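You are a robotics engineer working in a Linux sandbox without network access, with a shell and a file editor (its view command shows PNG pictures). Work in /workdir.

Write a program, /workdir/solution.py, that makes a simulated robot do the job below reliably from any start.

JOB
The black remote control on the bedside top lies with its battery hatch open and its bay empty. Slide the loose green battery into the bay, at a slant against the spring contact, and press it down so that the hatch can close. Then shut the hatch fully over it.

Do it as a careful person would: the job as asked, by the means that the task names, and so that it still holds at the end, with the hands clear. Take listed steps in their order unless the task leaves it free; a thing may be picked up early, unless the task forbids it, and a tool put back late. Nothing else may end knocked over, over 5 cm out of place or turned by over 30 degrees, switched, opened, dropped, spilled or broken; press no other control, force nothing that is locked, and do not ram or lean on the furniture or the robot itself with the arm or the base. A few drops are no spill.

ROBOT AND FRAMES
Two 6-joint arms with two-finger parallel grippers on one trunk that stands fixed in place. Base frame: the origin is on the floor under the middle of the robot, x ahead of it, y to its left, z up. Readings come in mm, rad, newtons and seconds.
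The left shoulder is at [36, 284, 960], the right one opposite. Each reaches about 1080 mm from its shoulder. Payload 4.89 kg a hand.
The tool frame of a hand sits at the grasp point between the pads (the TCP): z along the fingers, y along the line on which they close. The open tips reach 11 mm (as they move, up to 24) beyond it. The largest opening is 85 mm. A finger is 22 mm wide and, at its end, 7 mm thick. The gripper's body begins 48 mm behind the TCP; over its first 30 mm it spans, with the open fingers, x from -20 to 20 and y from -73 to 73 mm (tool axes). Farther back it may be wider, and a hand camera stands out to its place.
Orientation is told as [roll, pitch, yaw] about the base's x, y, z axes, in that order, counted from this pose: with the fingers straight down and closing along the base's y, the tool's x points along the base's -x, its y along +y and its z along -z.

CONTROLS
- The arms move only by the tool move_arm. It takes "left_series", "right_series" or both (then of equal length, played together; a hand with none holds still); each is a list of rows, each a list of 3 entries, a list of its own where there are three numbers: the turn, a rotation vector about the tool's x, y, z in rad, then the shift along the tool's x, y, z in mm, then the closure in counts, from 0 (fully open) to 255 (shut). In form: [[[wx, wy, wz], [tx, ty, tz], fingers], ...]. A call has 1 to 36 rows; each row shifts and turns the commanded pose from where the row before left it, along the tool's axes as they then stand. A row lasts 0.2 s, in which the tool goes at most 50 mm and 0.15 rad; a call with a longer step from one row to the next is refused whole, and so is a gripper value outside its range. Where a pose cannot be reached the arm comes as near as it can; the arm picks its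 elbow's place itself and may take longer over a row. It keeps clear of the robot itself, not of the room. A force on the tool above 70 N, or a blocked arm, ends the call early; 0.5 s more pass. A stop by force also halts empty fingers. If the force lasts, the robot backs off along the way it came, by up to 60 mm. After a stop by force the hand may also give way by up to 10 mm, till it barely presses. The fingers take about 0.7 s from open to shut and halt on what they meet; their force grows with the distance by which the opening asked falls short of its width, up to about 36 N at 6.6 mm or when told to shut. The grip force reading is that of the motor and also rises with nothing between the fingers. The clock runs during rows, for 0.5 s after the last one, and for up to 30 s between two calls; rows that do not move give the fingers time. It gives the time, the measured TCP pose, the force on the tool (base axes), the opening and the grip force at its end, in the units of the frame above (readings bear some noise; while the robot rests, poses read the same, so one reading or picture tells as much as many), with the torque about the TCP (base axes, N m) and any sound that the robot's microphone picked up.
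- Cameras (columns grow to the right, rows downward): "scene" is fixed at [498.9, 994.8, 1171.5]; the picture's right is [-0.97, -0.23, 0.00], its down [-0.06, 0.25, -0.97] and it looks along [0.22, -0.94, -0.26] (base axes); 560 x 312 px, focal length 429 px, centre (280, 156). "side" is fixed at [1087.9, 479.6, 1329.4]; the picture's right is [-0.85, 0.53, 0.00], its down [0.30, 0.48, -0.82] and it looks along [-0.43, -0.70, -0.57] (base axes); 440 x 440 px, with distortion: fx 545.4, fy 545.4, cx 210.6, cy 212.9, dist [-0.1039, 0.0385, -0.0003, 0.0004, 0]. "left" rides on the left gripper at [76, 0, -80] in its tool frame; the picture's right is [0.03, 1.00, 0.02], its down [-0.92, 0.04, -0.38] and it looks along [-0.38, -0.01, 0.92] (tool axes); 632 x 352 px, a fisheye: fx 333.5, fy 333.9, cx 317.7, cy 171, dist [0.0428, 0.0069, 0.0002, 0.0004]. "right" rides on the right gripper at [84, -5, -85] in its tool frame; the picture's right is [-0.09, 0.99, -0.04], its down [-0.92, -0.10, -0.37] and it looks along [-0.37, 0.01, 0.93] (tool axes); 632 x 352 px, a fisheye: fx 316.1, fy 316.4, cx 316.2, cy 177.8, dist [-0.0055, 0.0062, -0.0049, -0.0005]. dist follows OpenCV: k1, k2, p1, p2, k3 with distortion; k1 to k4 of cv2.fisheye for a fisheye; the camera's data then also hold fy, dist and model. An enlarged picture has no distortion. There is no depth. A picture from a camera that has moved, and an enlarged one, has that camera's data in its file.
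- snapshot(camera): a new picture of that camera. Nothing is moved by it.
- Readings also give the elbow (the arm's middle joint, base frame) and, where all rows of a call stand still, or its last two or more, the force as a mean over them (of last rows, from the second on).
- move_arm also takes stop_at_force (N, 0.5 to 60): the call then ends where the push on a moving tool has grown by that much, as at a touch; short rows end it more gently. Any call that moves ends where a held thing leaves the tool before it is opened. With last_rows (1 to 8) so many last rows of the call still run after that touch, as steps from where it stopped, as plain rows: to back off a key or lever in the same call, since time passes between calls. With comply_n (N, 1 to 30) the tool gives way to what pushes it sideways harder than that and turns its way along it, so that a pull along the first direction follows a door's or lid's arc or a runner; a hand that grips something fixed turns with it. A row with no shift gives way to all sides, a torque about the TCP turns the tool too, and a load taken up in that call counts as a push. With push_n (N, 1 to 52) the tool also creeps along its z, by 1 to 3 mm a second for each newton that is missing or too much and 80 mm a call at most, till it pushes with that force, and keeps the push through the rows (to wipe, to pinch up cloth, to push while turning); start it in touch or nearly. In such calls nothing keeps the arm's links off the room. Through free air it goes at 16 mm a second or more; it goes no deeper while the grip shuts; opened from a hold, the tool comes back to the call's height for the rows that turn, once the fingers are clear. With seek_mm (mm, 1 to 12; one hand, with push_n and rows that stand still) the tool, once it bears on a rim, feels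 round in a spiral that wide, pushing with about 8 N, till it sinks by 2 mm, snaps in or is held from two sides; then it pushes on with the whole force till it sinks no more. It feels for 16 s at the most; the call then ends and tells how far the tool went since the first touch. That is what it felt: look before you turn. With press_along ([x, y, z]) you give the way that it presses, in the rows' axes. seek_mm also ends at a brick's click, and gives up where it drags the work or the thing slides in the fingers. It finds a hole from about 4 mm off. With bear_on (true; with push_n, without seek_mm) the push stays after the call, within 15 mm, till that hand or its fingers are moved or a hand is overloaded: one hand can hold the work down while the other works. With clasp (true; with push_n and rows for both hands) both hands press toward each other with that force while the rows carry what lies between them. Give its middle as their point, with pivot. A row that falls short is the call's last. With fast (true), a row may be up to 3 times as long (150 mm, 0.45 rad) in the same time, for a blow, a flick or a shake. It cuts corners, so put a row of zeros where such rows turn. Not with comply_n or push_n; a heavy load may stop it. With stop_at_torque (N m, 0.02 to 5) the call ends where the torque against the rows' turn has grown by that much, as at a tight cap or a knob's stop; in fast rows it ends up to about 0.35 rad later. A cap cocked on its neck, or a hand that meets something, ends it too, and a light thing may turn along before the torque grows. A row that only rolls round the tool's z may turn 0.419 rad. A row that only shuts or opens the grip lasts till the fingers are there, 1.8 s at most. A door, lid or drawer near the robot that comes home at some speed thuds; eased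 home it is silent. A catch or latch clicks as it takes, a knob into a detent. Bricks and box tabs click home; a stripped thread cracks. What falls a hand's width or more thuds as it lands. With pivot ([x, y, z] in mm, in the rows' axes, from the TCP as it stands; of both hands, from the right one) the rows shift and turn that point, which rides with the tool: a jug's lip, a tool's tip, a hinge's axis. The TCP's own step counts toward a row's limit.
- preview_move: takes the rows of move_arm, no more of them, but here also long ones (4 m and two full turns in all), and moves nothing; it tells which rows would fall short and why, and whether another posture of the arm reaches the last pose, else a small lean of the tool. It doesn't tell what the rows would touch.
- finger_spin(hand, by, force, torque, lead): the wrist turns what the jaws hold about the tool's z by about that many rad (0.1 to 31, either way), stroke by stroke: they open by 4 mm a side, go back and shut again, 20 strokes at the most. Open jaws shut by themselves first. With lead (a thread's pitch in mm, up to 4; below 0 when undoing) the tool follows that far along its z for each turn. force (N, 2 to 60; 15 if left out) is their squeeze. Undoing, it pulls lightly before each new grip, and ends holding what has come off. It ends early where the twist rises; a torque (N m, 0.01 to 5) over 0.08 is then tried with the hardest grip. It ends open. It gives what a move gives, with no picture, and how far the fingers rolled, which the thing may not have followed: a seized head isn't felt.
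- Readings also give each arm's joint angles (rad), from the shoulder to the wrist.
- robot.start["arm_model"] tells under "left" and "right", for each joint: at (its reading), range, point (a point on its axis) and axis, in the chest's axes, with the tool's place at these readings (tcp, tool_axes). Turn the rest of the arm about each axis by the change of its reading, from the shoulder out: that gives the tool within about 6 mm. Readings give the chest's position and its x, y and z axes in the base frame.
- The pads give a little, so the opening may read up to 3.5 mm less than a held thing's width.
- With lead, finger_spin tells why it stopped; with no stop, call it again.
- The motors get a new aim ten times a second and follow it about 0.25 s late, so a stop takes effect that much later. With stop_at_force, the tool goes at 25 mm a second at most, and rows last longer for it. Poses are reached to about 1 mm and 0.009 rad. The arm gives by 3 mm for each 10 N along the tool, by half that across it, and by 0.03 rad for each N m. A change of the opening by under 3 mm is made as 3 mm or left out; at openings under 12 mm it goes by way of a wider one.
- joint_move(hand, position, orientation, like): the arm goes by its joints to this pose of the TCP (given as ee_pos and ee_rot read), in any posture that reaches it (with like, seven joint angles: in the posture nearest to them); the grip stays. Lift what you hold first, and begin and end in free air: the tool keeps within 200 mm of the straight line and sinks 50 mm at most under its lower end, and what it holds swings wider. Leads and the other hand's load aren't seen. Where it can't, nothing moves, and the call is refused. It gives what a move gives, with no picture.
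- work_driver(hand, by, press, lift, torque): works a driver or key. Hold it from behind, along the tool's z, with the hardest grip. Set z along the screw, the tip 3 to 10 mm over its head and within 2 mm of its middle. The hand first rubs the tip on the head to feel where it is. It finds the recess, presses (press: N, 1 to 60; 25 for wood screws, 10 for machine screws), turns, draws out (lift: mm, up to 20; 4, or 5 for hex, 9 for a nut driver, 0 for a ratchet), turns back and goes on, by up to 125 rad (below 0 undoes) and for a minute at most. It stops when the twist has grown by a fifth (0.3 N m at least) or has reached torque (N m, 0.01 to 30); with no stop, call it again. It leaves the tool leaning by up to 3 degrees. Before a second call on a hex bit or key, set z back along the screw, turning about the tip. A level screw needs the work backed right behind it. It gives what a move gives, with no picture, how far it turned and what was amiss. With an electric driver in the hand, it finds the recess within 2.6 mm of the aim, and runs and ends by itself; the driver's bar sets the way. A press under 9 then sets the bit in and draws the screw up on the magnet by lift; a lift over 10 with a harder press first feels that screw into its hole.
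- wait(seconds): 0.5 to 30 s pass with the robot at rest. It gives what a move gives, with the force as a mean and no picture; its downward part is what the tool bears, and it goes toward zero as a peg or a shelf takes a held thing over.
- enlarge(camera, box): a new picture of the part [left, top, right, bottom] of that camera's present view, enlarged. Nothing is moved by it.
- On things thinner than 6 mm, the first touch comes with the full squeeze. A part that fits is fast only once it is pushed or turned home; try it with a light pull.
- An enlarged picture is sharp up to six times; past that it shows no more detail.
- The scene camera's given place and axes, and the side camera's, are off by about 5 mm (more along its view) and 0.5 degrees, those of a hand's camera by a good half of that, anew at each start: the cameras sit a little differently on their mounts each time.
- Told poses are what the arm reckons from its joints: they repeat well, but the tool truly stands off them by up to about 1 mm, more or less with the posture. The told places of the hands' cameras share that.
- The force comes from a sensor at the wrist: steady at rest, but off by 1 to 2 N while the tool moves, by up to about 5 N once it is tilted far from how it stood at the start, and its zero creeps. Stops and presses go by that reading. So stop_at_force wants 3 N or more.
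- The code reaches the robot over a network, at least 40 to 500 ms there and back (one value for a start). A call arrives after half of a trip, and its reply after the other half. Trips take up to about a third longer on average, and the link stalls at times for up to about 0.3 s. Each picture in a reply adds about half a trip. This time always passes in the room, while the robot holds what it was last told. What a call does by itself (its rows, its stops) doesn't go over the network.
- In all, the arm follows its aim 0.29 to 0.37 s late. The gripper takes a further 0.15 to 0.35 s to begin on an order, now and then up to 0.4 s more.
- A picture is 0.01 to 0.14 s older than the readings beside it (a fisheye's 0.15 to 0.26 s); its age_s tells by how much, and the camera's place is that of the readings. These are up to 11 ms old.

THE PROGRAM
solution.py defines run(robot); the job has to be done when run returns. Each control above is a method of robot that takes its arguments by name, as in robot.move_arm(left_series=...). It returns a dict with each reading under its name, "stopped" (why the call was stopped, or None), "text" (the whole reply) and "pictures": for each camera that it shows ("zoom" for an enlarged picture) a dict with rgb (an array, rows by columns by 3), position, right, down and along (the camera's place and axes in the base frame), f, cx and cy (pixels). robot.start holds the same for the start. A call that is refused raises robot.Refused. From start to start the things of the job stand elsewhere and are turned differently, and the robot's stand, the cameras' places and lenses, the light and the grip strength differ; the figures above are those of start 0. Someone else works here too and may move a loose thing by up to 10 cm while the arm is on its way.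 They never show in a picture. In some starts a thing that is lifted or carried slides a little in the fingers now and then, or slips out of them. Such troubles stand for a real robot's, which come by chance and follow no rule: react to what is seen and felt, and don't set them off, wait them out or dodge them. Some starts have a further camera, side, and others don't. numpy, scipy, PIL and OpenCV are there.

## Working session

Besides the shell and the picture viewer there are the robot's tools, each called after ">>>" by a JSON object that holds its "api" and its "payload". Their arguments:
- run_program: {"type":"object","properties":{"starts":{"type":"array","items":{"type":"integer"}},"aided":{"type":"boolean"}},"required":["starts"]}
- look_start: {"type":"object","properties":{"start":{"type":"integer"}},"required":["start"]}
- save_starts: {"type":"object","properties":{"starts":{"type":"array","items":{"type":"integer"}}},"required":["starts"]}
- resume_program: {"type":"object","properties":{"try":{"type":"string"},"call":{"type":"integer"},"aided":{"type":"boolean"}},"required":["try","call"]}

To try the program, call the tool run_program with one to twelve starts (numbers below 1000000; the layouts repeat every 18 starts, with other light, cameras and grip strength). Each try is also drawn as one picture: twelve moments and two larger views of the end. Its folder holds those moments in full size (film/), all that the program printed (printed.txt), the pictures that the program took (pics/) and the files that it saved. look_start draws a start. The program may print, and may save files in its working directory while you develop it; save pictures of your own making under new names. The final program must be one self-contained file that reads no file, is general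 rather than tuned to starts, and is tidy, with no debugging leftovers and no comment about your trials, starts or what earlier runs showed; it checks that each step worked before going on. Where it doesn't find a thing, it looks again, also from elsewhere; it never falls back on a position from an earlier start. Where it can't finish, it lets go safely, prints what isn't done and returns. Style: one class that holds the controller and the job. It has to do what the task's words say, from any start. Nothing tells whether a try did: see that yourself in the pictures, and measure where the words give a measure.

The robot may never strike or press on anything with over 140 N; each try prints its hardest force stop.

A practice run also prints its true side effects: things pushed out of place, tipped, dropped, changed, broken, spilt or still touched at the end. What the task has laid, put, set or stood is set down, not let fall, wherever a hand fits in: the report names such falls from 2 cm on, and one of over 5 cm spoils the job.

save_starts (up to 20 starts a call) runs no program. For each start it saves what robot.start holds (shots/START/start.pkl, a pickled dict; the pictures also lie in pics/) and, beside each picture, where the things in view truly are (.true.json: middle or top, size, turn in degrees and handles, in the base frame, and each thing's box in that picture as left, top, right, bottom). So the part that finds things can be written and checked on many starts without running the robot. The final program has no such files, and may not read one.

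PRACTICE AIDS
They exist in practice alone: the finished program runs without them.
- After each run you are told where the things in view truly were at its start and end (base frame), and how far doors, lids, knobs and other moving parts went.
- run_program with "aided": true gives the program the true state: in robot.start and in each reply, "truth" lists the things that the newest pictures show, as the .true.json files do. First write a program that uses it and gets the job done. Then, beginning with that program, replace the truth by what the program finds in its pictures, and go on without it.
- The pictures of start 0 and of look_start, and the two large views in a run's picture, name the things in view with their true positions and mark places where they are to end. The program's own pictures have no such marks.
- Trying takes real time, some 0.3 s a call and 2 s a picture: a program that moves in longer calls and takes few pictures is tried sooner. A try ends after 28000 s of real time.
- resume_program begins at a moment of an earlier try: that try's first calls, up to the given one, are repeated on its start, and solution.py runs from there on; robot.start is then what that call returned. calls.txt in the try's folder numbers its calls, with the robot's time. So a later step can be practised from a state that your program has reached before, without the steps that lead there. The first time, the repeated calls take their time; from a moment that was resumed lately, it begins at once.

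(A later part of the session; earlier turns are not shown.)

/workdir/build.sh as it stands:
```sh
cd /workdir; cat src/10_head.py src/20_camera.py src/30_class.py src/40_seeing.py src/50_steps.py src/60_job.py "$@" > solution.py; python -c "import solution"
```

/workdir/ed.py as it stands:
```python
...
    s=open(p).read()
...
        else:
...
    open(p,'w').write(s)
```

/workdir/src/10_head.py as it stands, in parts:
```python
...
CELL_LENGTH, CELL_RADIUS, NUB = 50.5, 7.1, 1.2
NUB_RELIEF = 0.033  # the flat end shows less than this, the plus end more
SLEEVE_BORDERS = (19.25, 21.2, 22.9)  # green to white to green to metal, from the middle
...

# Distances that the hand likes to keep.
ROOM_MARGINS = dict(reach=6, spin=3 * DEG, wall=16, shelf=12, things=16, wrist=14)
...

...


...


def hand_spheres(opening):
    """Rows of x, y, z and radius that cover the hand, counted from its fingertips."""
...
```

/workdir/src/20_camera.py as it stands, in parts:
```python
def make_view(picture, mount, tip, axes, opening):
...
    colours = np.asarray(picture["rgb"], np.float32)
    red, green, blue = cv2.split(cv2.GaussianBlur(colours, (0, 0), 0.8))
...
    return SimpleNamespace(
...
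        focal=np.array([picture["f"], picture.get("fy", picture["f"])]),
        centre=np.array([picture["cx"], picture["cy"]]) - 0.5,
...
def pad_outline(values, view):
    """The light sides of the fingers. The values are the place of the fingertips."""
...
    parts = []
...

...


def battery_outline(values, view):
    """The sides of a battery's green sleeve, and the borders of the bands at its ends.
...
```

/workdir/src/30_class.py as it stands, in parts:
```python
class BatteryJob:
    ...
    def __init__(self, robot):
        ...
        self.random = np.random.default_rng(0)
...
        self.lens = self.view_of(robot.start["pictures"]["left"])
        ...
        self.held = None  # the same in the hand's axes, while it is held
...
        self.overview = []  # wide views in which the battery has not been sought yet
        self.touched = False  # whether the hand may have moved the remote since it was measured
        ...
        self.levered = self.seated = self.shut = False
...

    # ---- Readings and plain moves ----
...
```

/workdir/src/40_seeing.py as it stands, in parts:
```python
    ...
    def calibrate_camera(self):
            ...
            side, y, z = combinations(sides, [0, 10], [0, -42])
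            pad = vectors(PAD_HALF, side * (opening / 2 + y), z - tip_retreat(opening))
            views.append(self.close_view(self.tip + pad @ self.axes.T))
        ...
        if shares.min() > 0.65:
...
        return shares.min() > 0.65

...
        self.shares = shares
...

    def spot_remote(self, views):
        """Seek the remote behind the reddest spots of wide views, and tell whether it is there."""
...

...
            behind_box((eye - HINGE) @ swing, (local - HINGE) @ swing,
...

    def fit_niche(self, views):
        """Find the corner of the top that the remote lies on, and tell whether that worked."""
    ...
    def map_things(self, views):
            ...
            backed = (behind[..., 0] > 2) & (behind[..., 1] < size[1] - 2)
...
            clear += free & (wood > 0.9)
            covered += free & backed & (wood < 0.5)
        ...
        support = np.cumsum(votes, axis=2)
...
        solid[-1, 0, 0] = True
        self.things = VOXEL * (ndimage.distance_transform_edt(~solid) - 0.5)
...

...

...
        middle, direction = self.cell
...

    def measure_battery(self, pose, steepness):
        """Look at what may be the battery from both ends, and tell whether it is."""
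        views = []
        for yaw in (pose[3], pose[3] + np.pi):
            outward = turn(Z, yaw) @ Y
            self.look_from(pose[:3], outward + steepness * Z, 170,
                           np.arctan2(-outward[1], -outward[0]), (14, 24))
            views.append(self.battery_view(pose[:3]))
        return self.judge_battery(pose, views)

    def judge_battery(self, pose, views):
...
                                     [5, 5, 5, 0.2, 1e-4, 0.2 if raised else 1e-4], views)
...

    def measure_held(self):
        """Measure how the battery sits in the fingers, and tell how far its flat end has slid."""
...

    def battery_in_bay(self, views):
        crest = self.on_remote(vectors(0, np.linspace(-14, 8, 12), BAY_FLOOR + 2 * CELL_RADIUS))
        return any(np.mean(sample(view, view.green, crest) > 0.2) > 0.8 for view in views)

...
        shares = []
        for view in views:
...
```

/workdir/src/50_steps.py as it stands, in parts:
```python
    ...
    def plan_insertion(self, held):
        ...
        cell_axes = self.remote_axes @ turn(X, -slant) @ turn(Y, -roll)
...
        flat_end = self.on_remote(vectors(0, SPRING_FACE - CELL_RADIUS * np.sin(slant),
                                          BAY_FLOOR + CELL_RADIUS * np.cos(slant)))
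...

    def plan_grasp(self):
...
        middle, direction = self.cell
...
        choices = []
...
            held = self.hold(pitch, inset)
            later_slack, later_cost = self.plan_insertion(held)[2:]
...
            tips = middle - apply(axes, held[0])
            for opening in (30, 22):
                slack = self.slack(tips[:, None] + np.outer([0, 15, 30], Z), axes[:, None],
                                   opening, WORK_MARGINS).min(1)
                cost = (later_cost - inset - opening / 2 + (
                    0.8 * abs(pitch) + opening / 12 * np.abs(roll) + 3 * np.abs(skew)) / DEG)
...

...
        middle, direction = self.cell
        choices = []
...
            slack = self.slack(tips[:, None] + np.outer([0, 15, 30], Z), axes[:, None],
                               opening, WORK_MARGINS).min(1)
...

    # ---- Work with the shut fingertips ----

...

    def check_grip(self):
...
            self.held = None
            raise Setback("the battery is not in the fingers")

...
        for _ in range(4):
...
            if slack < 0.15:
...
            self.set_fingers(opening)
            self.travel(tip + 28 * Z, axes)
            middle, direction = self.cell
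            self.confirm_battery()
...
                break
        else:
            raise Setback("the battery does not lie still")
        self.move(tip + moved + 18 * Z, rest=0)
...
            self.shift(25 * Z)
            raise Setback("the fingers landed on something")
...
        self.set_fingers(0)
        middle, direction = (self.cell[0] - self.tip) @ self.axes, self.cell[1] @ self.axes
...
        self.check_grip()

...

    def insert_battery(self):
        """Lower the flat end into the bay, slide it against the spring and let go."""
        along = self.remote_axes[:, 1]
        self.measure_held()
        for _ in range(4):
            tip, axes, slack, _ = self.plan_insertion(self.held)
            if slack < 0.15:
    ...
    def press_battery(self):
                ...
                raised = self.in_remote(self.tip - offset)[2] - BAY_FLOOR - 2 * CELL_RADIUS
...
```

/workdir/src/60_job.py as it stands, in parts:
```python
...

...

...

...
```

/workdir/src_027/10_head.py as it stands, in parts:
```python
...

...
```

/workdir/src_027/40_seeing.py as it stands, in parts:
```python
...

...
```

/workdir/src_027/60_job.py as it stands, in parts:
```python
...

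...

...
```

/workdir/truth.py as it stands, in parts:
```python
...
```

View /workdir/pics/m.png

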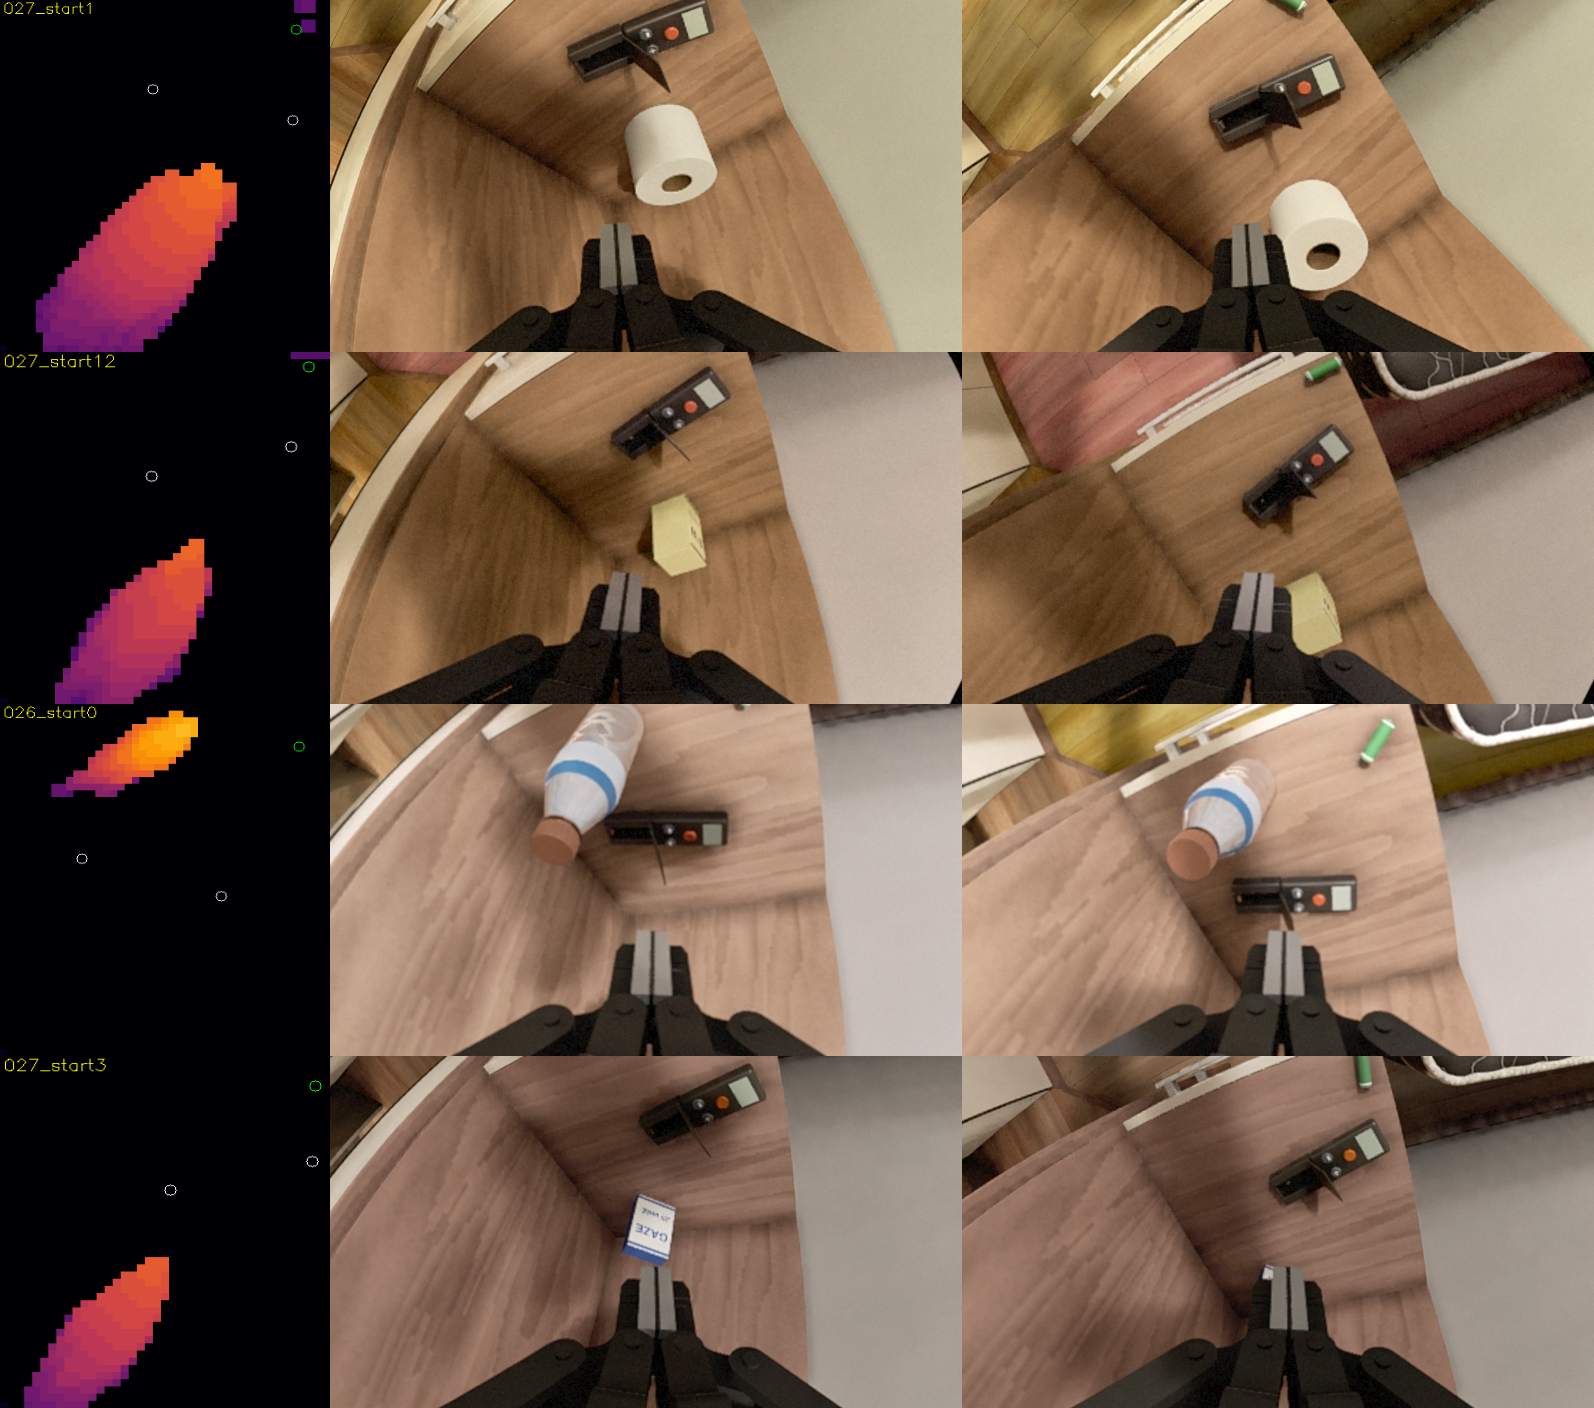

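```bash
cd /workdir && cp -r src src_027 && python - <<'E'
def edit(p,*pairs):
    s=open(p).read()
    for a,b in pairs:
        if isinstance(a,tuple):
            i=s.index(a[0]); k=s.index(a[1],i) if a[1] else len(s); s=s[:i]+b+s[k:]
        else:
            assert s.count(a)==1,(p,a,s.count(a)); s=s.replace(a,b)
    open(p,'w').write(s)
open('ed.py','w').write('''def edit(p,*pairs):
    s=open(p).read()
    for a,b in pairs:
        if isinstance(a,tuple):
            i=s.index(a[0]); k=s.index(a[1],i) if a[1] else len(s); s=s[:i]+b+s[k:]
        else:
            assert s.count(a)==1,(p,a,s.count(a)); s=s.replace(a,b)
    open(p,'w').write(s)
''')
edit('src/10_head.py',('NUB_RELIEF = 0.02 ','NUB_RELIEF = 0.033 '),
('''def hand_spheres(opening):''','''def lying_axes(direction, up=Z):
    """Axes with y along a direction, and z as near to up as it can be."""
    across = unit(np.cross(direction, up))
    return np.array([across, direction, np.cross(across, direction)]).T


def tip_retreat(opening):
    """How far the fingertips draw back as they open."""
    return 12.9 * (max(opening, 0) / WIDE_OPEN) ** 2.4


def hand_spheres(opening):'''),
('PAD_RETREAT = 12.9  # by which the fingertips draw back when wide open\n',''))

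edit('src/20_camera.py',
(('def make_view','        focal='),'''def make_view(picture, mount, tip, axes, opening):
    """A picture of the hand camera with its corrected pose, and the tones that are searched."""
    colours = np.asarray(picture["rgb"], np.float32)
    red, green, blue = cv2.split(cv2.GaussianBlur(colours, (0, 0), 0.8))
    pads, tilt = tip - TIP * axes[:, 2], turn(axes @ mount[3:], 1)
    return SimpleNamespace(
        eye=pads + tilt @ (picture["position"] + axes @ mount[:3] - pads),
        axes=tilt @ np.array([picture["right"], picture["down"], picture["along"]]).T,
        tip=tip, pads=pads, hand=axes, opening=opening,
'''),
('strip = PAD_STRIP + view.opening * np.array([0, 0.5, -PAD_RETREAT / WIDE_OPEN])','strip = PAD_STRIP + [0, view.opening / 2, -tip_retreat(view.opening)]'),
('''def battery_outline(values, view):''','''def tilted_remote_outline(values, view):
    """The same for a camera that is turned about the pads by the last three values."""
    tilt = turn(view.hand @ values[6:], 1)
    return [(image, view.pads + (points - view.pads) @ tilt, normals, seen)
            for image, points, normals, seen in remote_outline(values, view)]


def battery_outline(values, view):'''))

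edit('src/30_class.py',
('self.mount = np.zeros(3)  # shift of the hand camera from its told place','self.mount = np.zeros(6)  # shift and tilt of the hand camera from its told pose'),
('        self.taken_at = None  # pose of the hand just above where it took the battery\n','        self.reliefs = None  # of its flat end and its plus end\n'),
('        self.folds = 0\n','        self.presses = self.folds = 0\n'))

edit('src/40_seeing.py',
('z - PAD_RETREAT * (opening > 0))','z - tip_retreat(opening))'),
('self.mount = self.mount + (self.tip - tip) @ self.axes','self.mount = np.r_[(self.tip - tip) @ self.axes, 0, 0, 0]'),
('''    def spot_remote(self, views):''','''    def calibrate_tilt(self, views):
        """Find the camera's tilt at which views of the remote from all around agree best."""
        values, shares = fit(tilted_remote_outline, np.r_[self.remote, 0, 0, 0],
                             [8] * 3 + [0.1] * 3 + [0.015] * 3, views, (2, 1, 1, 0.5))
        self.shares = shares
        if shares[0] > 0.7:
            self.remote, self.mount = values[:6], np.r_[self.mount[:3], values[6:]]

    def spot_remote(self, views):'''),
('''    def fit_niche(self, views):''','''    def covered_by_remote(self, view, points, margin):
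        """Whether the remote lies before each point, and whether it lies in line with it at all."""
        eye, local, swing = self.in_remote(view.eye), self.in_remote(points), turn(X, -self.remote[5])
        return np.logical_or(
            behind_box(eye, local, BODY[0] - margin, BODY[1] + margin),
            behind_box((eye - HINGE) @ swing, (local - HINGE) @ swing,
                       HATCH[0] - margin, HATCH[1] + margin))

    def fit_niche(self, views):'''),
(('            free = ~behind_hand(view, points)\n','            clear += free'),'''            free = ~behind_hand(view, points) & ~self.covered_by_remote(view, points, 7)[1]
'''),
(('        heights = ndimage.grey_opening','        solid[-1, 0, 0]'),'''        heights = VOXEL * ndimage.grey_opening(support.argmax(2) * (support.max(2) > 2), 2)
        labels, count = ndimage.label(heights)
        for patch in (labels == label + 1 for label in range(count)):
            if patch.sum() <= 28 and heights[patch].max() <= 32:  # no larger than the battery
                heights[patch] = 0
        solid = (heights[..., None] > 0) & (inside[..., 2] <= heights[..., None] + 24)
'''),
(('    def nub_at','    def measure_held'),'''    def relief_at(self, end, outward, view):
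        """How much relief shows on one end of the battery; NaN if the view does not show it."""
        if (dot(unit(view.eye - end), outward) < 0.35 or behind_hand(view, end)
                or self.covered_by_remote(view, end, 3)[0]):
            return np.nan
        u, v = np.meshgrid(*[np.linspace(-4.5, 4.5, 37)] * 2)
        tones = sample(view, view.bright, end + vectors(u, 0, v) @ lying_axes(outward).T)
        disc = np.hypot(u, v) < 3.5
        tones = ndimage.gaussian_filter(tones, 2)[disc]
        shading = np.stack([u ** 0, u, v, u * u, u * v, v * v], -1)[disc]
        return np.std(tones - shading @ (np.linalg.pinv(shading) @ tones))

    def orient_battery(self, views):
        """Let the battery's direction point from the end that shows a nub to the flat one."""
        middle, direction = self.cell
        sleeve = middle + self.scale * NUB / 2 * direction
        for view, (index, outward) in itertools.product(views, enumerate([direction, -direction])):
            end = sleeve + self.scale * (CELL_LENGTH - NUB) / 2 * outward
            self.reliefs[index] = np.nan_to_num(self.relief_at(end, outward, view),
                                                nan=self.reliefs[index])
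        if self.reliefs[0] > self.reliefs[1]:
            self.cell, self.reliefs = (2 * sleeve - middle, -direction), self.reliefs[::-1]

    def measure_battery(self, pose, steepness):
        """Look at what may be the battery from both ends, and tell whether it is."""
        views = []
        for yaw in (pose[3], pose[3] + np.pi):
            outward = turn(Z, yaw) @ Y
            self.look_from(pose[:3], outward + steepness * Z, 170,
                           np.arctan2(-outward[1], -outward[0]), (14, 24))
            views.append(self.battery_view(pose[:3]))
        return self.judge_battery(pose, views)

    def judge_battery(self, pose, views):
        """Seek the battery in close views; on or against the remote it may lie at a slant."""
        raised = box_distance(self.in_remote(pose[:3]) * [1, 1, 0], *BODY) < 25
        guesses = [pose + [0, 0, 0, yaw, 0, pitch] for yaw in np.arange(-12, 13, 6) * DEG
                   for pitch in np.array([0, -12, 12, -24, 24, -36, 36] if raised else [0]) * DEG]
        self.cell = self.fit_battery(guesses, grid(6, 6, 7.5 if raised else 0, 1.5),
                                     [5, 5, 5, 0.2, 1e-4, 0.2 if raised else 1e-4], views)
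        if self.cell is not None:
            self.reliefs = [NUB_RELIEF, NUB_RELIEF]
            self.orient_battery(views)
        return self.cell is not None

    def confirm_battery(self):
        """Measure the battery once more from just above it."""
        pose = self.battery_pose(*self.cell)
        views = [self.battery_view(pose[:3])]
        self.cell = self.fit_battery(varied(pose, 3, pose[3] + np.array([-6, 0, 6]) * DEG),
                                     grid(10, 10, 0, 1.2), [5, 5, 0.01, 0.2, 1e-4, 1e-4], views)
        if self.cell is None:
            raise Setback("the battery is no longer where it lay")
        self.orient_battery(views)

'''),
(('    def battery_in_bay',None),'''    def battery_in_bay(self, views):
        crest = self.on_remote(vectors(0, np.linspace(-14, 8, 12), BAY_FLOOR + 2 * CELL_RADIUS))
        return any(np.mean(sample(view, view.green, crest) > 0.2) > 0.8 for view in views)

    def display_on(self, views):
        """Whether the display shows figures, as it does once the battery is fully seated."""
        points = self.on_remote(DISPLAY.mean(0) + grid(14, 8, 0, 1))
        shares = []
        for view in views:
            tones = sample(view, view.bright, points[~behind_hand(view, points)])
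            tones = tones[np.isfinite(tones)]
            if len(tones) > len(points) / 2:
                shares.append(np.mean(tones < np.percentile(tones, 85) - 0.6))
        return min(shares, default=0) > 0.1
'''))

edit('src/50_steps.py',
('''        across = unit(dot(Y, held[1]) * held[1] - Y)
        axes = cell_axes @ np.array([across, held[1], np.cross(across, held[1])])
''','''        axes = cell_axes @ lying_axes(held[1], -Z).T
'''),
(('    def plan_grasp','    # ---- Work with the shut'),'''    def plan_grasp(self):
        """The best pose, opening and its slack for taking the battery so that it can be inserted."""
        middle, direction = self.cell
        roll, skew = combinations(np.arange(-12, 13, 4) * DEG, np.array([-8, 0, 8]) * DEG)
        frames = lying_axes(direction) @ turn(Z, skew) @ turn(Y, roll)
        choices = []
        for pitch, inset in itertools.product(np.arange(-20, 16, 5) * DEG, (4, 8)):
            held = self.hold(pitch, inset)
            later_slack, later_cost = self.plan_insertion(held)[2:]
            axes = frames @ lying_axes(held[1], -Z).T
            tips = middle - apply(axes, held[0])
            for opening in (30, 22):
                slack = self.slack(tips[:, None] + np.outer([0, 15, 30], Z), axes[:, None],
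                                   opening, WORK_MARGINS).min(1)
                cost = (later_cost - inset - opening / 2 + (
                    0.8 * abs(pitch) + opening / 12 * np.abs(roll) + 3 * np.abs(skew)) / DEG)
                choices += zip(cost, tips, axes, itertools.repeat(opening),
                               np.minimum(slack, later_slack))
        return min(choices, key=lambda choice: choice[0] + 300 * max(1 - choice[4], 0))[1:]

    def plan_any_grasp(self):
        """The same for merely moving the battery: anywhere across it, or by its two ends."""
        middle, direction = self.cell
        choices = []
        for width, yaws, reach in ((2 * CELL_RADIUS, [-90, 90], 20), (CELL_LENGTH, [0, 180], 7)):
            yaw, pitch, roll, aside = combinations(
                np.radians(yaws), np.arange(-30, 31, 10) * DEG, np.array([-8, 0, 8]) * DEG,
                np.linspace(-reach, reach, 5))
            frames = lying_axes(direction) @ turn(Z, yaw)
            axes = frames @ turn(X, roll) @ turn(Y, pitch) @ DOWN
            height = 1.5 - self.scale * CELL_RADIUS + PAD_HALF * np.abs(np.sin(pitch))
            tips = middle + apply(frames, vectors(aside, 0, height))
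            core = middle + np.outer(np.linspace(-19, 19, 20), direction) - tips[:, None]
            x, _, z = np.moveaxis(core @ axes, -1, 0)
            depth = np.minimum(PAD_HALF - np.abs(x), -z).max(1)
            opening = self.scale * width + 9
            slack = self.slack(tips[:, None] + np.outer([0, 15, 30], Z), axes[:, None],
                               opening, WORK_MARGINS).min(1)
            cost = width / 3 - 6 * depth + 0.3 * np.abs(aside) + 2 * np.abs(roll) / DEG
            choices += zip(cost, tips, axes, itertools.repeat(opening), np.minimum(slack, depth / 2))
        return min(choices, key=lambda choice: choice[0] + 300 * max(1 - choice[4], 0))[1:]

'''),
(('    def check_grip','    def insert_battery'),'''    def check_grip(self):
        width = CELL_LENGTH if abs(self.held[1][1]) > 0.7 else 2 * CELL_RADIUS
        if abs(self.reading["left_grip_width"] - width * self.scale) > 4:
            self.held = None
            raise Setback("the battery is not in the fingers")

    def take_battery(self, plan):
        """Grip the battery as planned, and lift it a little, away from the edges of the top."""
        for _ in range(4):
            tip, axes, opening, slack = plan()
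            if slack < 0.15:
                raise Setback("there is no room to take the battery")
            self.set_fingers(opening)
            self.travel(tip + 28 * Z, axes)
            middle, direction = self.cell
            self.confirm_battery()
            turned = lying_axes(self.cell[1]) @ lying_axes(direction).T
            moved = self.cell[0] + turned @ (tip - middle) - tip
            if np.linalg.norm(moved) < 4 and dot(self.cell[1], direction) > np.cos(3 * DEG):
                break
        else:
            raise Setback("the battery does not lie still")
        self.move(tip + moved + 18 * Z, rest=0)
        lower_finger = (opening / 2 + PAD_THICK) * abs(axes[2, 1]) - tip_retreat(opening)
        touched = self.shift((min(lower_finger, 0) - 22) * Z, step=1.5, touch=3)
        if touched and self.tip[2] - lower_finger > tip[2] + 3.5:
            self.shift(25 * Z)
            raise Setback("the fingers landed on something")
        self.shift((0.5 + tip_retreat(opening) - tip_retreat(opening - 10)) * Z)
        self.set_fingers(0)
        middle, direction = (self.cell[0] - self.tip) @ self.axes, self.cell[1] @ self.axes
        kept = Y if abs(direction[1]) > 0.7 else 1 - Y
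        self.held = middle * (1 - Y), unit(direction * kept)
        place = self.in_niche(self.cell[0])[:2]
        inward = self.niche[1][:, :2] @ (np.clip(place, 45, TOP_WIDTH * self.scale - 45) - place)
        shifts = np.outer([1, 0.5, 0], inward)
        roomy = self.slack(self.aim_tip + shifts, self.aim_axes, opening, dict(WORK_MARGINS, body=8))
        shift = shifts[np.argmax((roomy > 1) | [False, False, True])]
        self.follow(self.aim_tip + [2 * Z, shift + 5 * Z, shift + 14 * Z], [self.aim_axes] * 3, step=4)
        self.check_grip()

    def plan_laying(self):
        """The nearest pose for laying the battery down where it will be easy to take again."""
        x, y, yaw = combinations(np.arange(45, 230, 18), np.arange(45, TOP_WIDTH * self.scale - 44, 18),
                                 np.arange(0, 360, 20) * DEG)
        middles = self.niche[0] + vectors(x, y, self.scale * CELL_RADIUS) @ self.niche[1].T
        slack = (self.scale * box_distance(self.in_remote(middles), *BODY) - CELL_LENGTH / 2) / 20
        for held, opening in ((self.hold(-5 * DEG, 6), 30),
                              (self.held, self.reading["left_grip_width"] + 9)):
            axes = turn(Z, yaw) @ lying_axes(held[1], -Z).T
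            tips = middles - apply(axes, held[0])
            slack = np.minimum(slack, self.slack(tips, axes, opening, WORK_MARGINS) / 1.5)
        spin = self.spin(tips, axes) - self.spin(self.aim_tip, self.aim_axes)
        cost = 0.3 * np.linalg.norm(tips - self.aim_tip, axis=1) + 10 * np.abs(spin)
        index = self.best(slack, cost, "lay the battery down")
        return tips[index], axes[index]

    def lay_battery_down(self):
        tip, axes = self.plan_laying()
        self.travel(tip + 12 * Z, axes, exact=False)
        self.shift(-17 * Z, step=1.5, touch=3)
        self.held = self.cell = None
        self.set_fingers(self.reading["left_grip_width"] + 9)
        self.shift(25 * Z, step=6)

'''),
('''        along = self.remote_axes[:, 1]
        for _ in range(4):
            tip, axes, slack, _''','''        along = self.remote_axes[:, 1]
        self.measure_held()
        for _ in range(4):
            tip, axes, slack, _'''),
("                print('r%.1f' % raised, end=' ')\n","                self.shares = np.array([raised / 10])\n"))

edit('src/60_job.py',
('''        self.look_from(corner + axes @ [150, 170, 40], direction, distance, (azimuth - 180) * DEG)
''','''        self.look_from(corner + axes @ [140, 180, 40], direction, distance, (azimuth - 180) * DEG,
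                       (20, 27))
'''),
('''        self.overview = [views[3], views[4], views[6], views[8]]
''','''        self.overview = [views[3], views[4], views[6], views[8]]
        self.calibrate_tilt(views + self.measure_remote())
'''),
('''        self.take_battery()
        self.insert_battery()
''','''        slack = self.plan_grasp()[3]
        if slack < 0.6 * min(self.room_to_insert(), self.plan_any_grasp()[3], 1):
            self.take_battery(self.plan_any_grasp)
            self.lay_battery_down()
        else:
            self.take_battery(self.plan_grasp)
            self.insert_battery()
'''),
(('        self.shut = self.seated and','        elif hatch > 70'),'''        self.seated = self.display_on(views) or self.presses >= 3 or (self.seated and hatch < 80)
        self.shut = self.seated and hatch < (2.2 if self.clicked else 1)
        if not self.seated and not self.battery_in_bay(views):
            self.levered, self.presses = False, 0
            self.load_battery()
        elif not self.seated and not self.levered:
            self.levered = True
            self.lever_battery()
        elif not self.seated:
            self.levered = False
            self.press_battery()
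            self.presses += 1
'''))
edit('src/dev_log.py',("if name=='calibrate_camera': x=s.mount","if name[:9]=='calibrate': x=s.mount*[1,1,1,573,573,573]"),
("if name in('spot_remote','fit_remote') and s.remote is not None: x=","if name in('spot_remote','fit_remote') and s.remote is not None: x="),
("not in('take_battery','confirm_remote',","not in('press_battery','calibrate_tilt','confirm_remote',"),
("for n in 'calibrate_camera ","for n in 'calibrate_camera calibrate_tilt "),
("        if name=='latch_hatch'","        if name=='take_battery': x=a[0].__name__,s.held\n        if name=='latch_hatch'"))
edit('vis.py',("    v=make_view(P,mount,","    v=make_view(P,np.r_[mount,0,0,0][:6],"))
E
sh build.sh src/dev_log.py
cat > t14.py <<'E'
from t8 import *
# display check on all recorded measure pairs; grasp feasibility maps
for r in RR:
    S,j=load(r); L=open(f'runs/{r}/log.txt').read().split('\n'); o=''
    for l in [l for l in L if 'fit_remote 1' in l][:12]:
        i=int(l.split('#')[1].split()[0]); j.remote=np.array(l.split('[')[1].split(']')[0].split(),float)/U; V=[mv(S[k],j.mount) for k in (i-2,i-1)]
        o+=' %d%d'%(j.battery_in_bay(V),j.display_on(V))
    j.remote=S[15]['remote']; j.map_things([mv(S[i],j.mount) for i in range(4,13)]); j.held=None
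    j.remote=[P for P in S if P['tag']=='confirm_battery'][0]['remote']
    c0=np.array(truth(int(r.split('start')[1]))['rechargeable battery']['centre']); rng=np.random.default_rng(1); res=[]
    while len(res)<30:
        a=rng.uniform(0,6.28)
        p=c0+rng.uniform(0,1)*(j.remote[:3]-c0)+rng.normal(0,15,3) if len(res)%2 else c0+rng.uniform(40,100)*np.array([np.cos(a),np.sin(a),0]); p[2]=j.remote[2]+7.1*j.scale; d=turn(Z,rng.uniform(0,6.28))@Y
        pts=p+np.outer(np.linspace(-20,20,5),d); n=j.in_niche(p)
        if box_distance(j.in_remote(pts),*BODY).min()<7.1 or j.distance_to_things(pts).min()<5 or n[0]<10 or n[1]>340*j.scale-10: continue
        j.cell=p,d; a=j.plan_grasp()[3]; b=j.plan_any_grasp() if a<.6 else None; c=1
        if b is not None and b[3]>.15:
            j.aim_tip,j.aim_axes=b[:2]; j.held=(p-b[0])@b[1],d@b[1]; j.reading=dict(j.reading,left_grip_width=b[2]-9)
            try: j.plan_laying()
            except Setback: c=0
            j.held=None
        res.append((a,b[3] if b else 1,c))
        if a<.15 and b[3]<.15: print('    stuck',j.in_remote(p).round(),(d@j.remote_axes).round(1),'things %.0f'%j.distance_to_things(pts).min(),'%.2f'%b[3])
    res=np.array(res); print(r,o,'| direct',(res[:,0]>=.6).sum(),'stuck',(res[:,:2].max(1)<.15).sum(),'nolay',(res[:,2]==0).sum(),flush=True)
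E
python t14.py
```

```text
026_start0  00 00 10 10 11 11 01 01 01 | direct 21 stuck 0 nolay 0
026_start2  00 00 00 10 10 11 01 01 01 01 | direct 29 stuck 0 nolay 0
026_start4  00 00 10 10 11 11 01 01 | direct 29 stuck 0 nolay 0
027_start1  00 10 10 11 01 01 01 | direct 25 stuck 0 nolay 0
027_start3  00 00 10 10 11 11 01 01 | direct 25 stuck 0 nolay 0
027_start6  00 00 10 10 11 11 01 01 01 | direct 25 stuck 0 nolay 0
027_start8  00 10 10 11 11 01 01 | direct 27 stuck 0 nolay 0
027_start11  00 00 00 00 00 00 00 00 00 00 00 00 | direct 28 stuck 0 nolay 0
027_start12  00 10 10 11 11 01 01 | direct 28 stuck 0 nolay 0
```

```bash
cd /workdir && cat > t15.py <<'E'
from t8 import *
print([truth(s).get('battery hatch',{}).get('now') for s in range(18)])
for r in RR[:9]:
    S,j=load(r); j.held=None; j.remote=[P for P in S if P['tag']=='confirm_battery'][0]['remote'].copy(); o=[]
    for h in (110,100,95,90,85): j.remote[5]=h*DEG; o.append(j.room_to_insert())
    print(r,np.round(o,2))
E
python t15.py
```

```text
[110.0, 110.0, 110.0, 110.0, 105.4, 103.6, 110.0, 110.0, 110.0, 110.0, 110.0, 110.0, 110.0, 106.9, 104.8, 110.0, 104.9, 106.9]
026_start0 [ 1.96  1.84  1.13  0.41 -0.21]
026_start2 [ 1.69  0.65  0.22 -0.15 -0.51]
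026_start4 [1.67 1.41 1.03 0.46 0.12]
027_start1 [1.79 1.79 1.79 1.79 1.19]
027_start3 [2.04 1.92 1.71 1.02 0.58]
027_start6 [1.98 1.11 1.02 0.57 0.19]
027_start8 [2.12 2.12 1.8  1.62 0.92]
027_start11 [ 2.01  1.06  0.76  0.37 -0.27]
027_start12 [1.44 1.44 1.44 1.44 0.86]
```

>>> {"api": "run_program", "payload": {"starts": [11,13,14]}}

```text
start 11: the program ran to its end; ended at 396 s after 175 calls; force stops 1, the hardest at 70 N; side effects: none; picture: runs/028_start11/film.png
truly, at the start (base frame, mm): rechargeable battery middle [744.0, 7.0, 675.0], turned -160.0 degrees; remote control battery bay top [853.0, -116.0, 671.0], turned -17.0 degrees; remote control battery hatch middle [863.0, -81.0, 720.0], turned to 110.0 degrees (shut 0.0, open 110.0); narrow wardrobe door middle [669.0, -419.0, 1130.0], turned to 0.0 degrees (shut 0.0, open 88.0); remote control power key middle [873.0, -49.0, 690.0], slid to -0.0 (shut 0.0, open 2.0); remote control minus key middle [856.0, -69.0, 690.0], slid to -0.0 (shut 0.0, open 2.0); remote control middle [865.0, -77.0, 678.0], turned -17.0 degrees; remote control plus key middle [876.0, -75.0, 690.0], slid to -0.0 (shut 0.0, open 2.0)
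truly, at the end (base frame, mm): rechargeable battery middle [854.0, -107.0, 678.0], turned -22.0 degrees; remote control battery bay top [856.0, -107.0, 671.0], turned -22.0 degrees; remote control battery hatch middle [854.0, -113.0, 689.0], turned to -0.0 degrees (shut 0.0, open 110.0); narrow wardrobe door middle [669.0, -419.0, 1130.0], turned to 0.0 degrees (shut 0.0, open 88.0); remote control power key middle [882.0, -42.0, 690.0], slid to -0.0 (shut 0.0, open 2.0); remote control minus key middle [864.0, -60.0, 690.0], slid to -0.0 (shut 0.0, open 2.0); remote control spring contact middle [865.0, -85.0, 679.0], slid to 1.0 (shut 0.0, open 3.0); remote control middle [871.0, -69.0, 678.0], turned -22.0 degrees; remote control plus key middle [883.0, -68.0, 690.0], slid to -0.0 (shut 0.0, open 2.0)
truly, parts that move: remote control battery hatch turns from 0 (shut) to 110 (open) degrees: 110 at the start, -0 to 110 on the way, -0 at the end; narrow wardrobe door turns from 0 (shut) to 88 (open) degrees: 0 at the start, 0 to 0 on the way, 0 at the end; remote control power key slides from 0 (shut) to 2 (open) mm: -0 at the start, -0 to -0 on the way, -0 at the end; remote control minus key slides from 0 (shut) to 2 (open) mm: -0 at the start, -0 to -0 on the way, -0 at the end; remote control plus key slides from 0 (shut) to 2 (open) mm: -0 at the start, -0 to -0 on the way, -0 at the end; remote control spring contact slides from 0 (shut) to 3 (open) mm: -0 at the start, -0 to 2.8 on the way, 1 at the end; right bedside drawer slides from 0 (shut) to 260 (open) mm: 0 at the start, 0 to 0 on the way, 0 at the end; right bedside door turns from 0 (shut) to 88 (open) degrees: 0 at the start, 0 to 0 on the way, 0 at the end
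Setback: the battery is no longer where it lay
Setback: stopped in row 9 (left hand): the held thing left the tool; the commanded pose is now the measured one
Done: the battery is in its bay and the hatch is shut.

start 13: the program ran to its end; ended at 302 s after 128 calls; force stops 0; side effects: none; picture: runs/028_start13/film.png
truly, at the start (base frame, mm): rechargeable battery middle [832.0, 140.0, 668.0], turned -155.0 degrees; remote control battery bay top [910.0, 69.0, 664.0], turned 13.0 degrees; remote control battery hatch middle [901.0, 107.0, 719.0], turned to 106.9 degrees (shut 0.0, open 110.0); narrow wardrobe door middle [771.0, -361.0, 1118.0], turned to 0.0 degrees (shut 0.0, open 88.0)
truly, at the end (base frame, mm): rechargeable battery middle [908.0, 79.0, 671.0], turned 12.0 degrees; remote control battery bay top [907.0, 79.0, 664.0], turned 12.0 degrees; remote control battery hatch middle [908.0, 72.0, 684.0], turned to -0.0 degrees (shut 0.0, open 110.0); narrow wardrobe door middle [771.0, -361.0, 1118.0], turned to 0.0 degrees (shut 0.0, open 88.0)
truly, parts that move: remote control battery hatch turns from 0 (shut) to 110 (open) degrees: 106.9 at the start, -0 to 106.9 on the way, -0 at the end; narrow wardrobe door turns from 0 (shut) to 88 (open) degrees: 0 at the start, 0 to 0 on the way, 0 at the end; remote control power key slides from 0 (shut) to 2 (open) mm: -0 at the start, -0 to -0 on the way, -0 at the end; remote control minus key slides from 0 (shut) to 2 (open) mm: -0 at the start, -0 to -0 on the way, -0 at the end; remote control plus key slides from 0 (shut) to 2 (open) mm: -0 at the start, -0 to -0 on the way, -0 at the end; right bedside drawer slides from 0 (shut) to 292 (open) mm: 0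 at the start, 0 to 0 on the way, 0 at the end; remote control spring contact slides from 0 (shut) to 3 (open) mm: -0 at the start, -0 to 3.1 on the way, 0.8 at the end; right bedside door turns from 0 (shut) to 88 (open) degrees: 0 at the start, 0 to 0 on the way, 0 at the end
Done: the battery is in its bay and the hatch is shut.

start 14: the program ran to its end; ended at 313 s after 130 calls; force stops 0; side effects: none; picture: runs/028_start14/film.png
truly, at the start (base frame, mm): rechargeable battery middle [783.0, 207.0, 647.0], turned -124.0 degrees; remote control battery bay top [871.0, 97.0, 643.0], turned 11.0 degrees; remote control battery hatch middle [864.0, 132.0, 695.0], turned to 104.8 degrees (shut 0.0, open 110.0); narrow wardrobe door middle [741.0, -339.0, 1084.0], turned to 0.0 degrees (shut 0.0, open 88.0); remote control power key middle [857.0, 170.0, 663.0], slid to -0.0 (shut 0.0, open 2.0); remote control minus key middle [851.0, 143.0, 663.0], slid to -0.0 (shut 0.0, open 2.0); remote control plus key middle [872.0, 147.0, 663.0], slid to -0.0 (shut 0.0, open 2.0); remote control middle [863.0, 140.0, 651.0], turned 11.0 degrees
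truly, at the end (base frame, mm): rechargeable battery middle [869.0, 109.0, 650.0], turned 17.0 degrees; remote control battery bay top [868.0, 108.0, 643.0], turned 15.0 degrees; remote control battery hatch middle [870.0, 101.0, 661.0], turned to -0.0 degrees (shut 0.0, open 110.0); narrow wardrobe door middle [741.0, -339.0, 1084.0], turned to 0.0 degrees (shut 0.0, open 88.0); remote control power key middle [848.0, 179.0, 663.0], slid to -0.0 (shut 0.0, open 2.0); remote control minus key middle [844.0, 152.0, 663.0], slid to -0.0 (shut 0.0, open 2.0); remote control plus key middle [865.0, 158.0, 663.0], slid to -0.0 (shut 0.0, open 2.0); remote control middle [856.0, 150.0, 651.0], turned 15.0 degrees; remote control spring contact middle [861.0, 133.0, 651.0], slid to 1.2 (shut 0.0, open 3.0)
truly, parts that move: remote control battery hatch turns from 0 (shut) to 110 (open) degrees: 104.8 at the start, -0 to 104.8 on the way, -0 at the end; narrow wardrobe door turns from 0 (shut) to 88 (open) degrees: 0 at the start, 0 to 0 on the way, 0 at the end; remote control power key slides from 0 (shut) to 2 (open) mm: -0 at the start, -0 to -0 on the way, -0 at the end; remote control minus key slides from 0 (shut) to 2 (open) mm: -0 at the start, -0 to -0 on the way, -0 at the end; remote control plus key slides from 0 (shut) to 2 (open) mm: -0 at the start, -0 to -0 on the way, -0 at the end; soap dispenser pump slides from 0 (shut) to 12 (open) mm: -0 at the start, -0 to -0 on the way, -0 at the end; right bedside drawer slides from 0 (shut) to 273 (open) mm: 0 at the start, 0 to 0 on the way, 0 at the end; remote control spring contact slides from 0 (shut) to 3 (open) mm: -0 at the start, -0 to 2.9 on the way, 1.2 at the end
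Done: the battery is in its bay and the hatch is shut.
```

```bash
cd /workdir; cat > lg.sh <<'E'
for r in "$@"; do echo == $r; grep -E 'calibrate_tilt|take_battery  |judge|confirm_battery|TIGHT|MISS|SETBACK|fit_remote 0|measure_held [1-9]|press_battery  |latch|slide|lay_' runs/$r/log.txt | sed 's/array//g; s/  */ /g' | head -${N:-22}|cut -c1-110; done
E
sh lg.sh 028_start11 028_start13 028_start14; for s in 11 13 14; do grep fit_remote runs/028_start$s/log.txt | sed -n 2p;  python -c "
from vis import *
print('   true',true_remote(truth($s))*U)"; done
```

```text
== 028_start11
 53 #15 calibrate_tilt [-0.8 4. 5. 1.7 0.2 -0.4] [97 90 67]
 76 #19 judge_battery 1 [743.6 6.6 676. ] -160 [ 14. 171.] [96 96 96]
 88 #20 confirm_battery SETBACK the battery is no longer where it lay
 88 #20 take_battery SETBACK the battery is no longer where it lay
 120 #26 judge_battery 1 [830. 1.8 675.9] -149 [ 24. 170.] [90 86 86]
 131 #27 confirm_battery [830.1 2.1 675.9] -149 [ 24. 189.] [92 92 92]
 141 #27 take_battery ('plan_grasp', (([-19.2, 0. , -6.4]), ([-1., -0., 0.]))) 
 144 #28 insert_battery SETBACK stopped in row 9 (left hand): the held thing left the tool; the commanded pose
 178 #34 judge_battery 1 [804.7 1.6 676.1] -180 [ 14. 175.] [96 96 96]
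 188 #35 confirm_battery [805.1 2.1 676.1] -180 [ 14. 169.] [92 92 92]
 199 #35 take_battery ('plan_grasp', (([-19.4, -0. , -7.1]), ([-1., -0., -0.]))) 
 300 #45 press_battery [-33]
 381 #54 latch_hatch True 
== 028_start13
 55 #15 calibrate_tilt [ 0.6 0.2 -1.9 -0.8 1.6 -1.1] [99 91 85]
 79 #19 judge_battery 1 [831.9 139.9 668.6] -154 [ 7. 128.] [96 96 96]
 91 #20 confirm_battery [832.1 140.3 668.6] -155 [ 7. 125.] [92 92 92]
 102 #20 take_battery ('plan_grasp', (([-22.1, -0. , -4.3]), ([-1. , -0. , 0.1]))) 
 207 #30 press_battery [-13]
 288 #39 latch_hatch True 
== 028_start14
 61 #15 calibrate_tilt [ 0.2 1.3 -4.6 2.9 -1.2 -1.6] [100 90 90]
 84 #19 judge_battery 1 [783.1 207.5 647.7] -123 [ 33. 176.] [96 96 96]
 97 #20 confirm_battery [782.9 207.7 647.7] -123 [ 33. 110.] [92 92 92]
 110 #20 take_battery ('plan_grasp', (([-20. , 0. , -7.1]), ([-1., 0., -0.]))) 
 219 #30 press_battery [-14]
 299 #39 latch_hatch True 
   62 #17 fit_remote 1 [ 852.6 -115.1  670.2  -16.9   92.2  109.8] [98 87 96]
   true [ 853.   -116.    668.21  -16.9    93.01  110.  ]
   63 #17 fit_remote 1 [909.9  69.6 661.2  12.6 103.9 106.4] [98 90 92]
   true [910.    69.   660.87  12.83 104.31 106.9 ]
   69 #17 fit_remote 1 [870.2  98.  640.4  10.9  96.9 104.2] [98 92 93]
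   true [871.    97.   640.08  10.99  97.22 104.8 ]
```

```bash
cd /workdir && sed -n 28,34p runs/028_start13/calls.txt; cat > src/dev_drop.py <<'E'

# dev only: resume after the survey and let the battery fall near the remote again and again
class Drop(Log):
    def insert_battery(s):
        if not s.drops: return super().insert_battery()
        dx,dy,yaw=s.drops.pop(0)
        tip,axes,_,_=s.plan_insertion(s.held)
        for up in range(26,70,4):
            t=tip+s.remote_axes@[dx,dy-6,up]; a=turn(Z,yaw*DEG)@axes
            if s.slack(t,a,14,TRAVEL_MARGINS)>.6: break
        s.travel(t,a,exact=False); s.held=None; s.set_fingers(19); s.set_fingers(0); s.note('DROP',dx,dy,yaw,up)
        raise Setback('drop')
    def fold_hatch(s): raise StopIteration
def run(robot):
    r,drops=eval(open('/workdir/drop.txt').read())
    now=robot.start; S=pickle.load(open(f'/workdir/runs/{r}/shots.pkl','rb'))
    j=Drop(SimpleNamespace(start=pickle.load(open('/workdir/shots/%s/start.pkl'%r.split('start')[1],'rb'))))
    vars(j).update({k:v for k,v in pickle.load(open(f'/workdir/runs/{r}/state.pkl','rb')).items() if k in('mount','niche','things','first_spots')})
    j.robot=robot; j.reading=now; j.aim_tip,j.aim_axes=j.tip,j.axes; j.opening=0; j.remote=S[17]['remote']; j.drops=drops; j.survey=lambda:None
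    try: j.run()
    except StopIteration: print('SEATED')
    finally:
        pickle.dump(j.shots,open('shots.pkl','wb')); open('log.txt','w').write('\n'.join(j.lines)+'\n')
        pickle.dump({k:v for k,v in vars(j).items() if k not in('robot','lens','overview','reading','survey')},open('state.pkl','wb'))
E
sed -i "s/|latch|/|DROP|lever_battery  |latch|/" lg.sh
echo "'028_start13',[(-34,0,0),(-45,0,-35),(-20,0,0),(-30,5,-50),(-12,0,-15),(0,0,0)]" > drop.txt; sed -i 's/for _ in range(30):/for _ in range(MOST_STEPS):/' src/60_job.py; sed -i 's/^# Distances that the hand likes/MOST_STEPS = 36\n\n&/' src/10_head.py; echo "MOST_STEPS=15" >> src/dev_drop.py; sh build.sh src/dev_log.py src/dev_drop.py
```

```text
28 60.1 s enlarge
29 63.4 s move_arm
30 63.6 s enlarge
31 70.6 s move_arm
32 70.9 s enlarge
33 79.0 s move_arm
34 79.3 s enlarge
```

>>> {"api": "resume_program", "payload": {"try": "028_start13", "call": 29}}

```text
start 13: the program ran to its end; ended at 547 s after 190 calls; force stops 0; side effects: none; picture: runs/029_start13/film.png
truly, at the start (base frame, mm): rechargeable battery middle [832.0, 140.0, 668.0], turned -155.0 degrees; remote control battery bay top [910.0, 69.0, 664.0], turned 13.0 degrees; remote control battery hatch middle [901.0, 107.0, 719.0], turned to 106.9 degrees (shut 0.0, open 110.0); narrow wardrobe door middle [771.0, -361.0, 1118.0], turned to 0.0 degrees (shut 0.0, open 88.0)
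truly, at the end (base frame, mm): rechargeable battery middle [928.0, 75.0, 671.0], turned -160.0 degrees; remote control battery bay top [929.0, 75.0, 664.0], turned 21.0 degrees; remote control battery hatch middle [915.0, 112.0, 719.0], turned to 106.9 degrees (shut 0.0, open 110.0); remote control power key middle [901.0, 149.0, 686.0], slid to -0.0 (shut 0.0, open 2.0); remote control plus key middle [921.0, 128.0, 686.0], slid to -0.0 (shut 0.0, open 2.0); remote control minus key middle [900.0, 120.0, 686.0], slid to -0.0 (shut 0.0, open 2.0); remote control middle [912.0, 119.0, 672.0], turned 21.0 degrees; remote control spring contact middle [919.0, 100.0, 673.0], slid to 0.8 (shut 0.0, open 3.0); book middle [1079.0, 76.0, 765.0], turned -164.0 degrees; right bedside drawer middle [904.0, 77.0, 553.0], slid to 0.0 (shut 0.0, open 292.0); narrow wardrobe door middle [771.0, -361.0, 1118.0], turned to 0.0 degrees (shut 0.0, open 88.0)
truly, parts that move: remote control battery hatch turns from 0 (shut) to 110 (open) degrees: 106.9 at the start, 106.8 to 106.9 on the way, 106.9 at the end; narrow wardrobe door turns from 0 (shut) to 88 (open) degrees: 0 at the start, 0 to 0 on the way, 0 at the end; remote control power key slides from 0 (shut) to 2 (open) mm: -0 at the start, -0 to -0 on the way, -0 at the end; remote control minus key slides from 0 (shut) to 2 (open) mm: -0 at the start, -0 to -0 on the way, -0 at the end; remote control plus key slides from 0 (shut) to 2 (open) mm: -0 at the start, -0 to -0 on the way, -0 at the end; right bedside drawer slides from 0 (shut) to 292 (open) mm: 0 at the start, 0 to 0 on the way, 0 at the end; remote control spring contact slides from 0 (shut) to 3 (open) mm: -0 at the start, -0 to 3.1 on the way, 0.8 at the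 end; right bedside door turns from 0 (shut) to 88 (open) degrees: 0 at the start, 0 to 0 on the way, 0 at the end
Setback: drop
Setback: drop
Setback: drop
Setback: stopped in row 18 (left hand): the arm was blocked; the commanded pose is now the measured one
Setback: drop
SEATED
```

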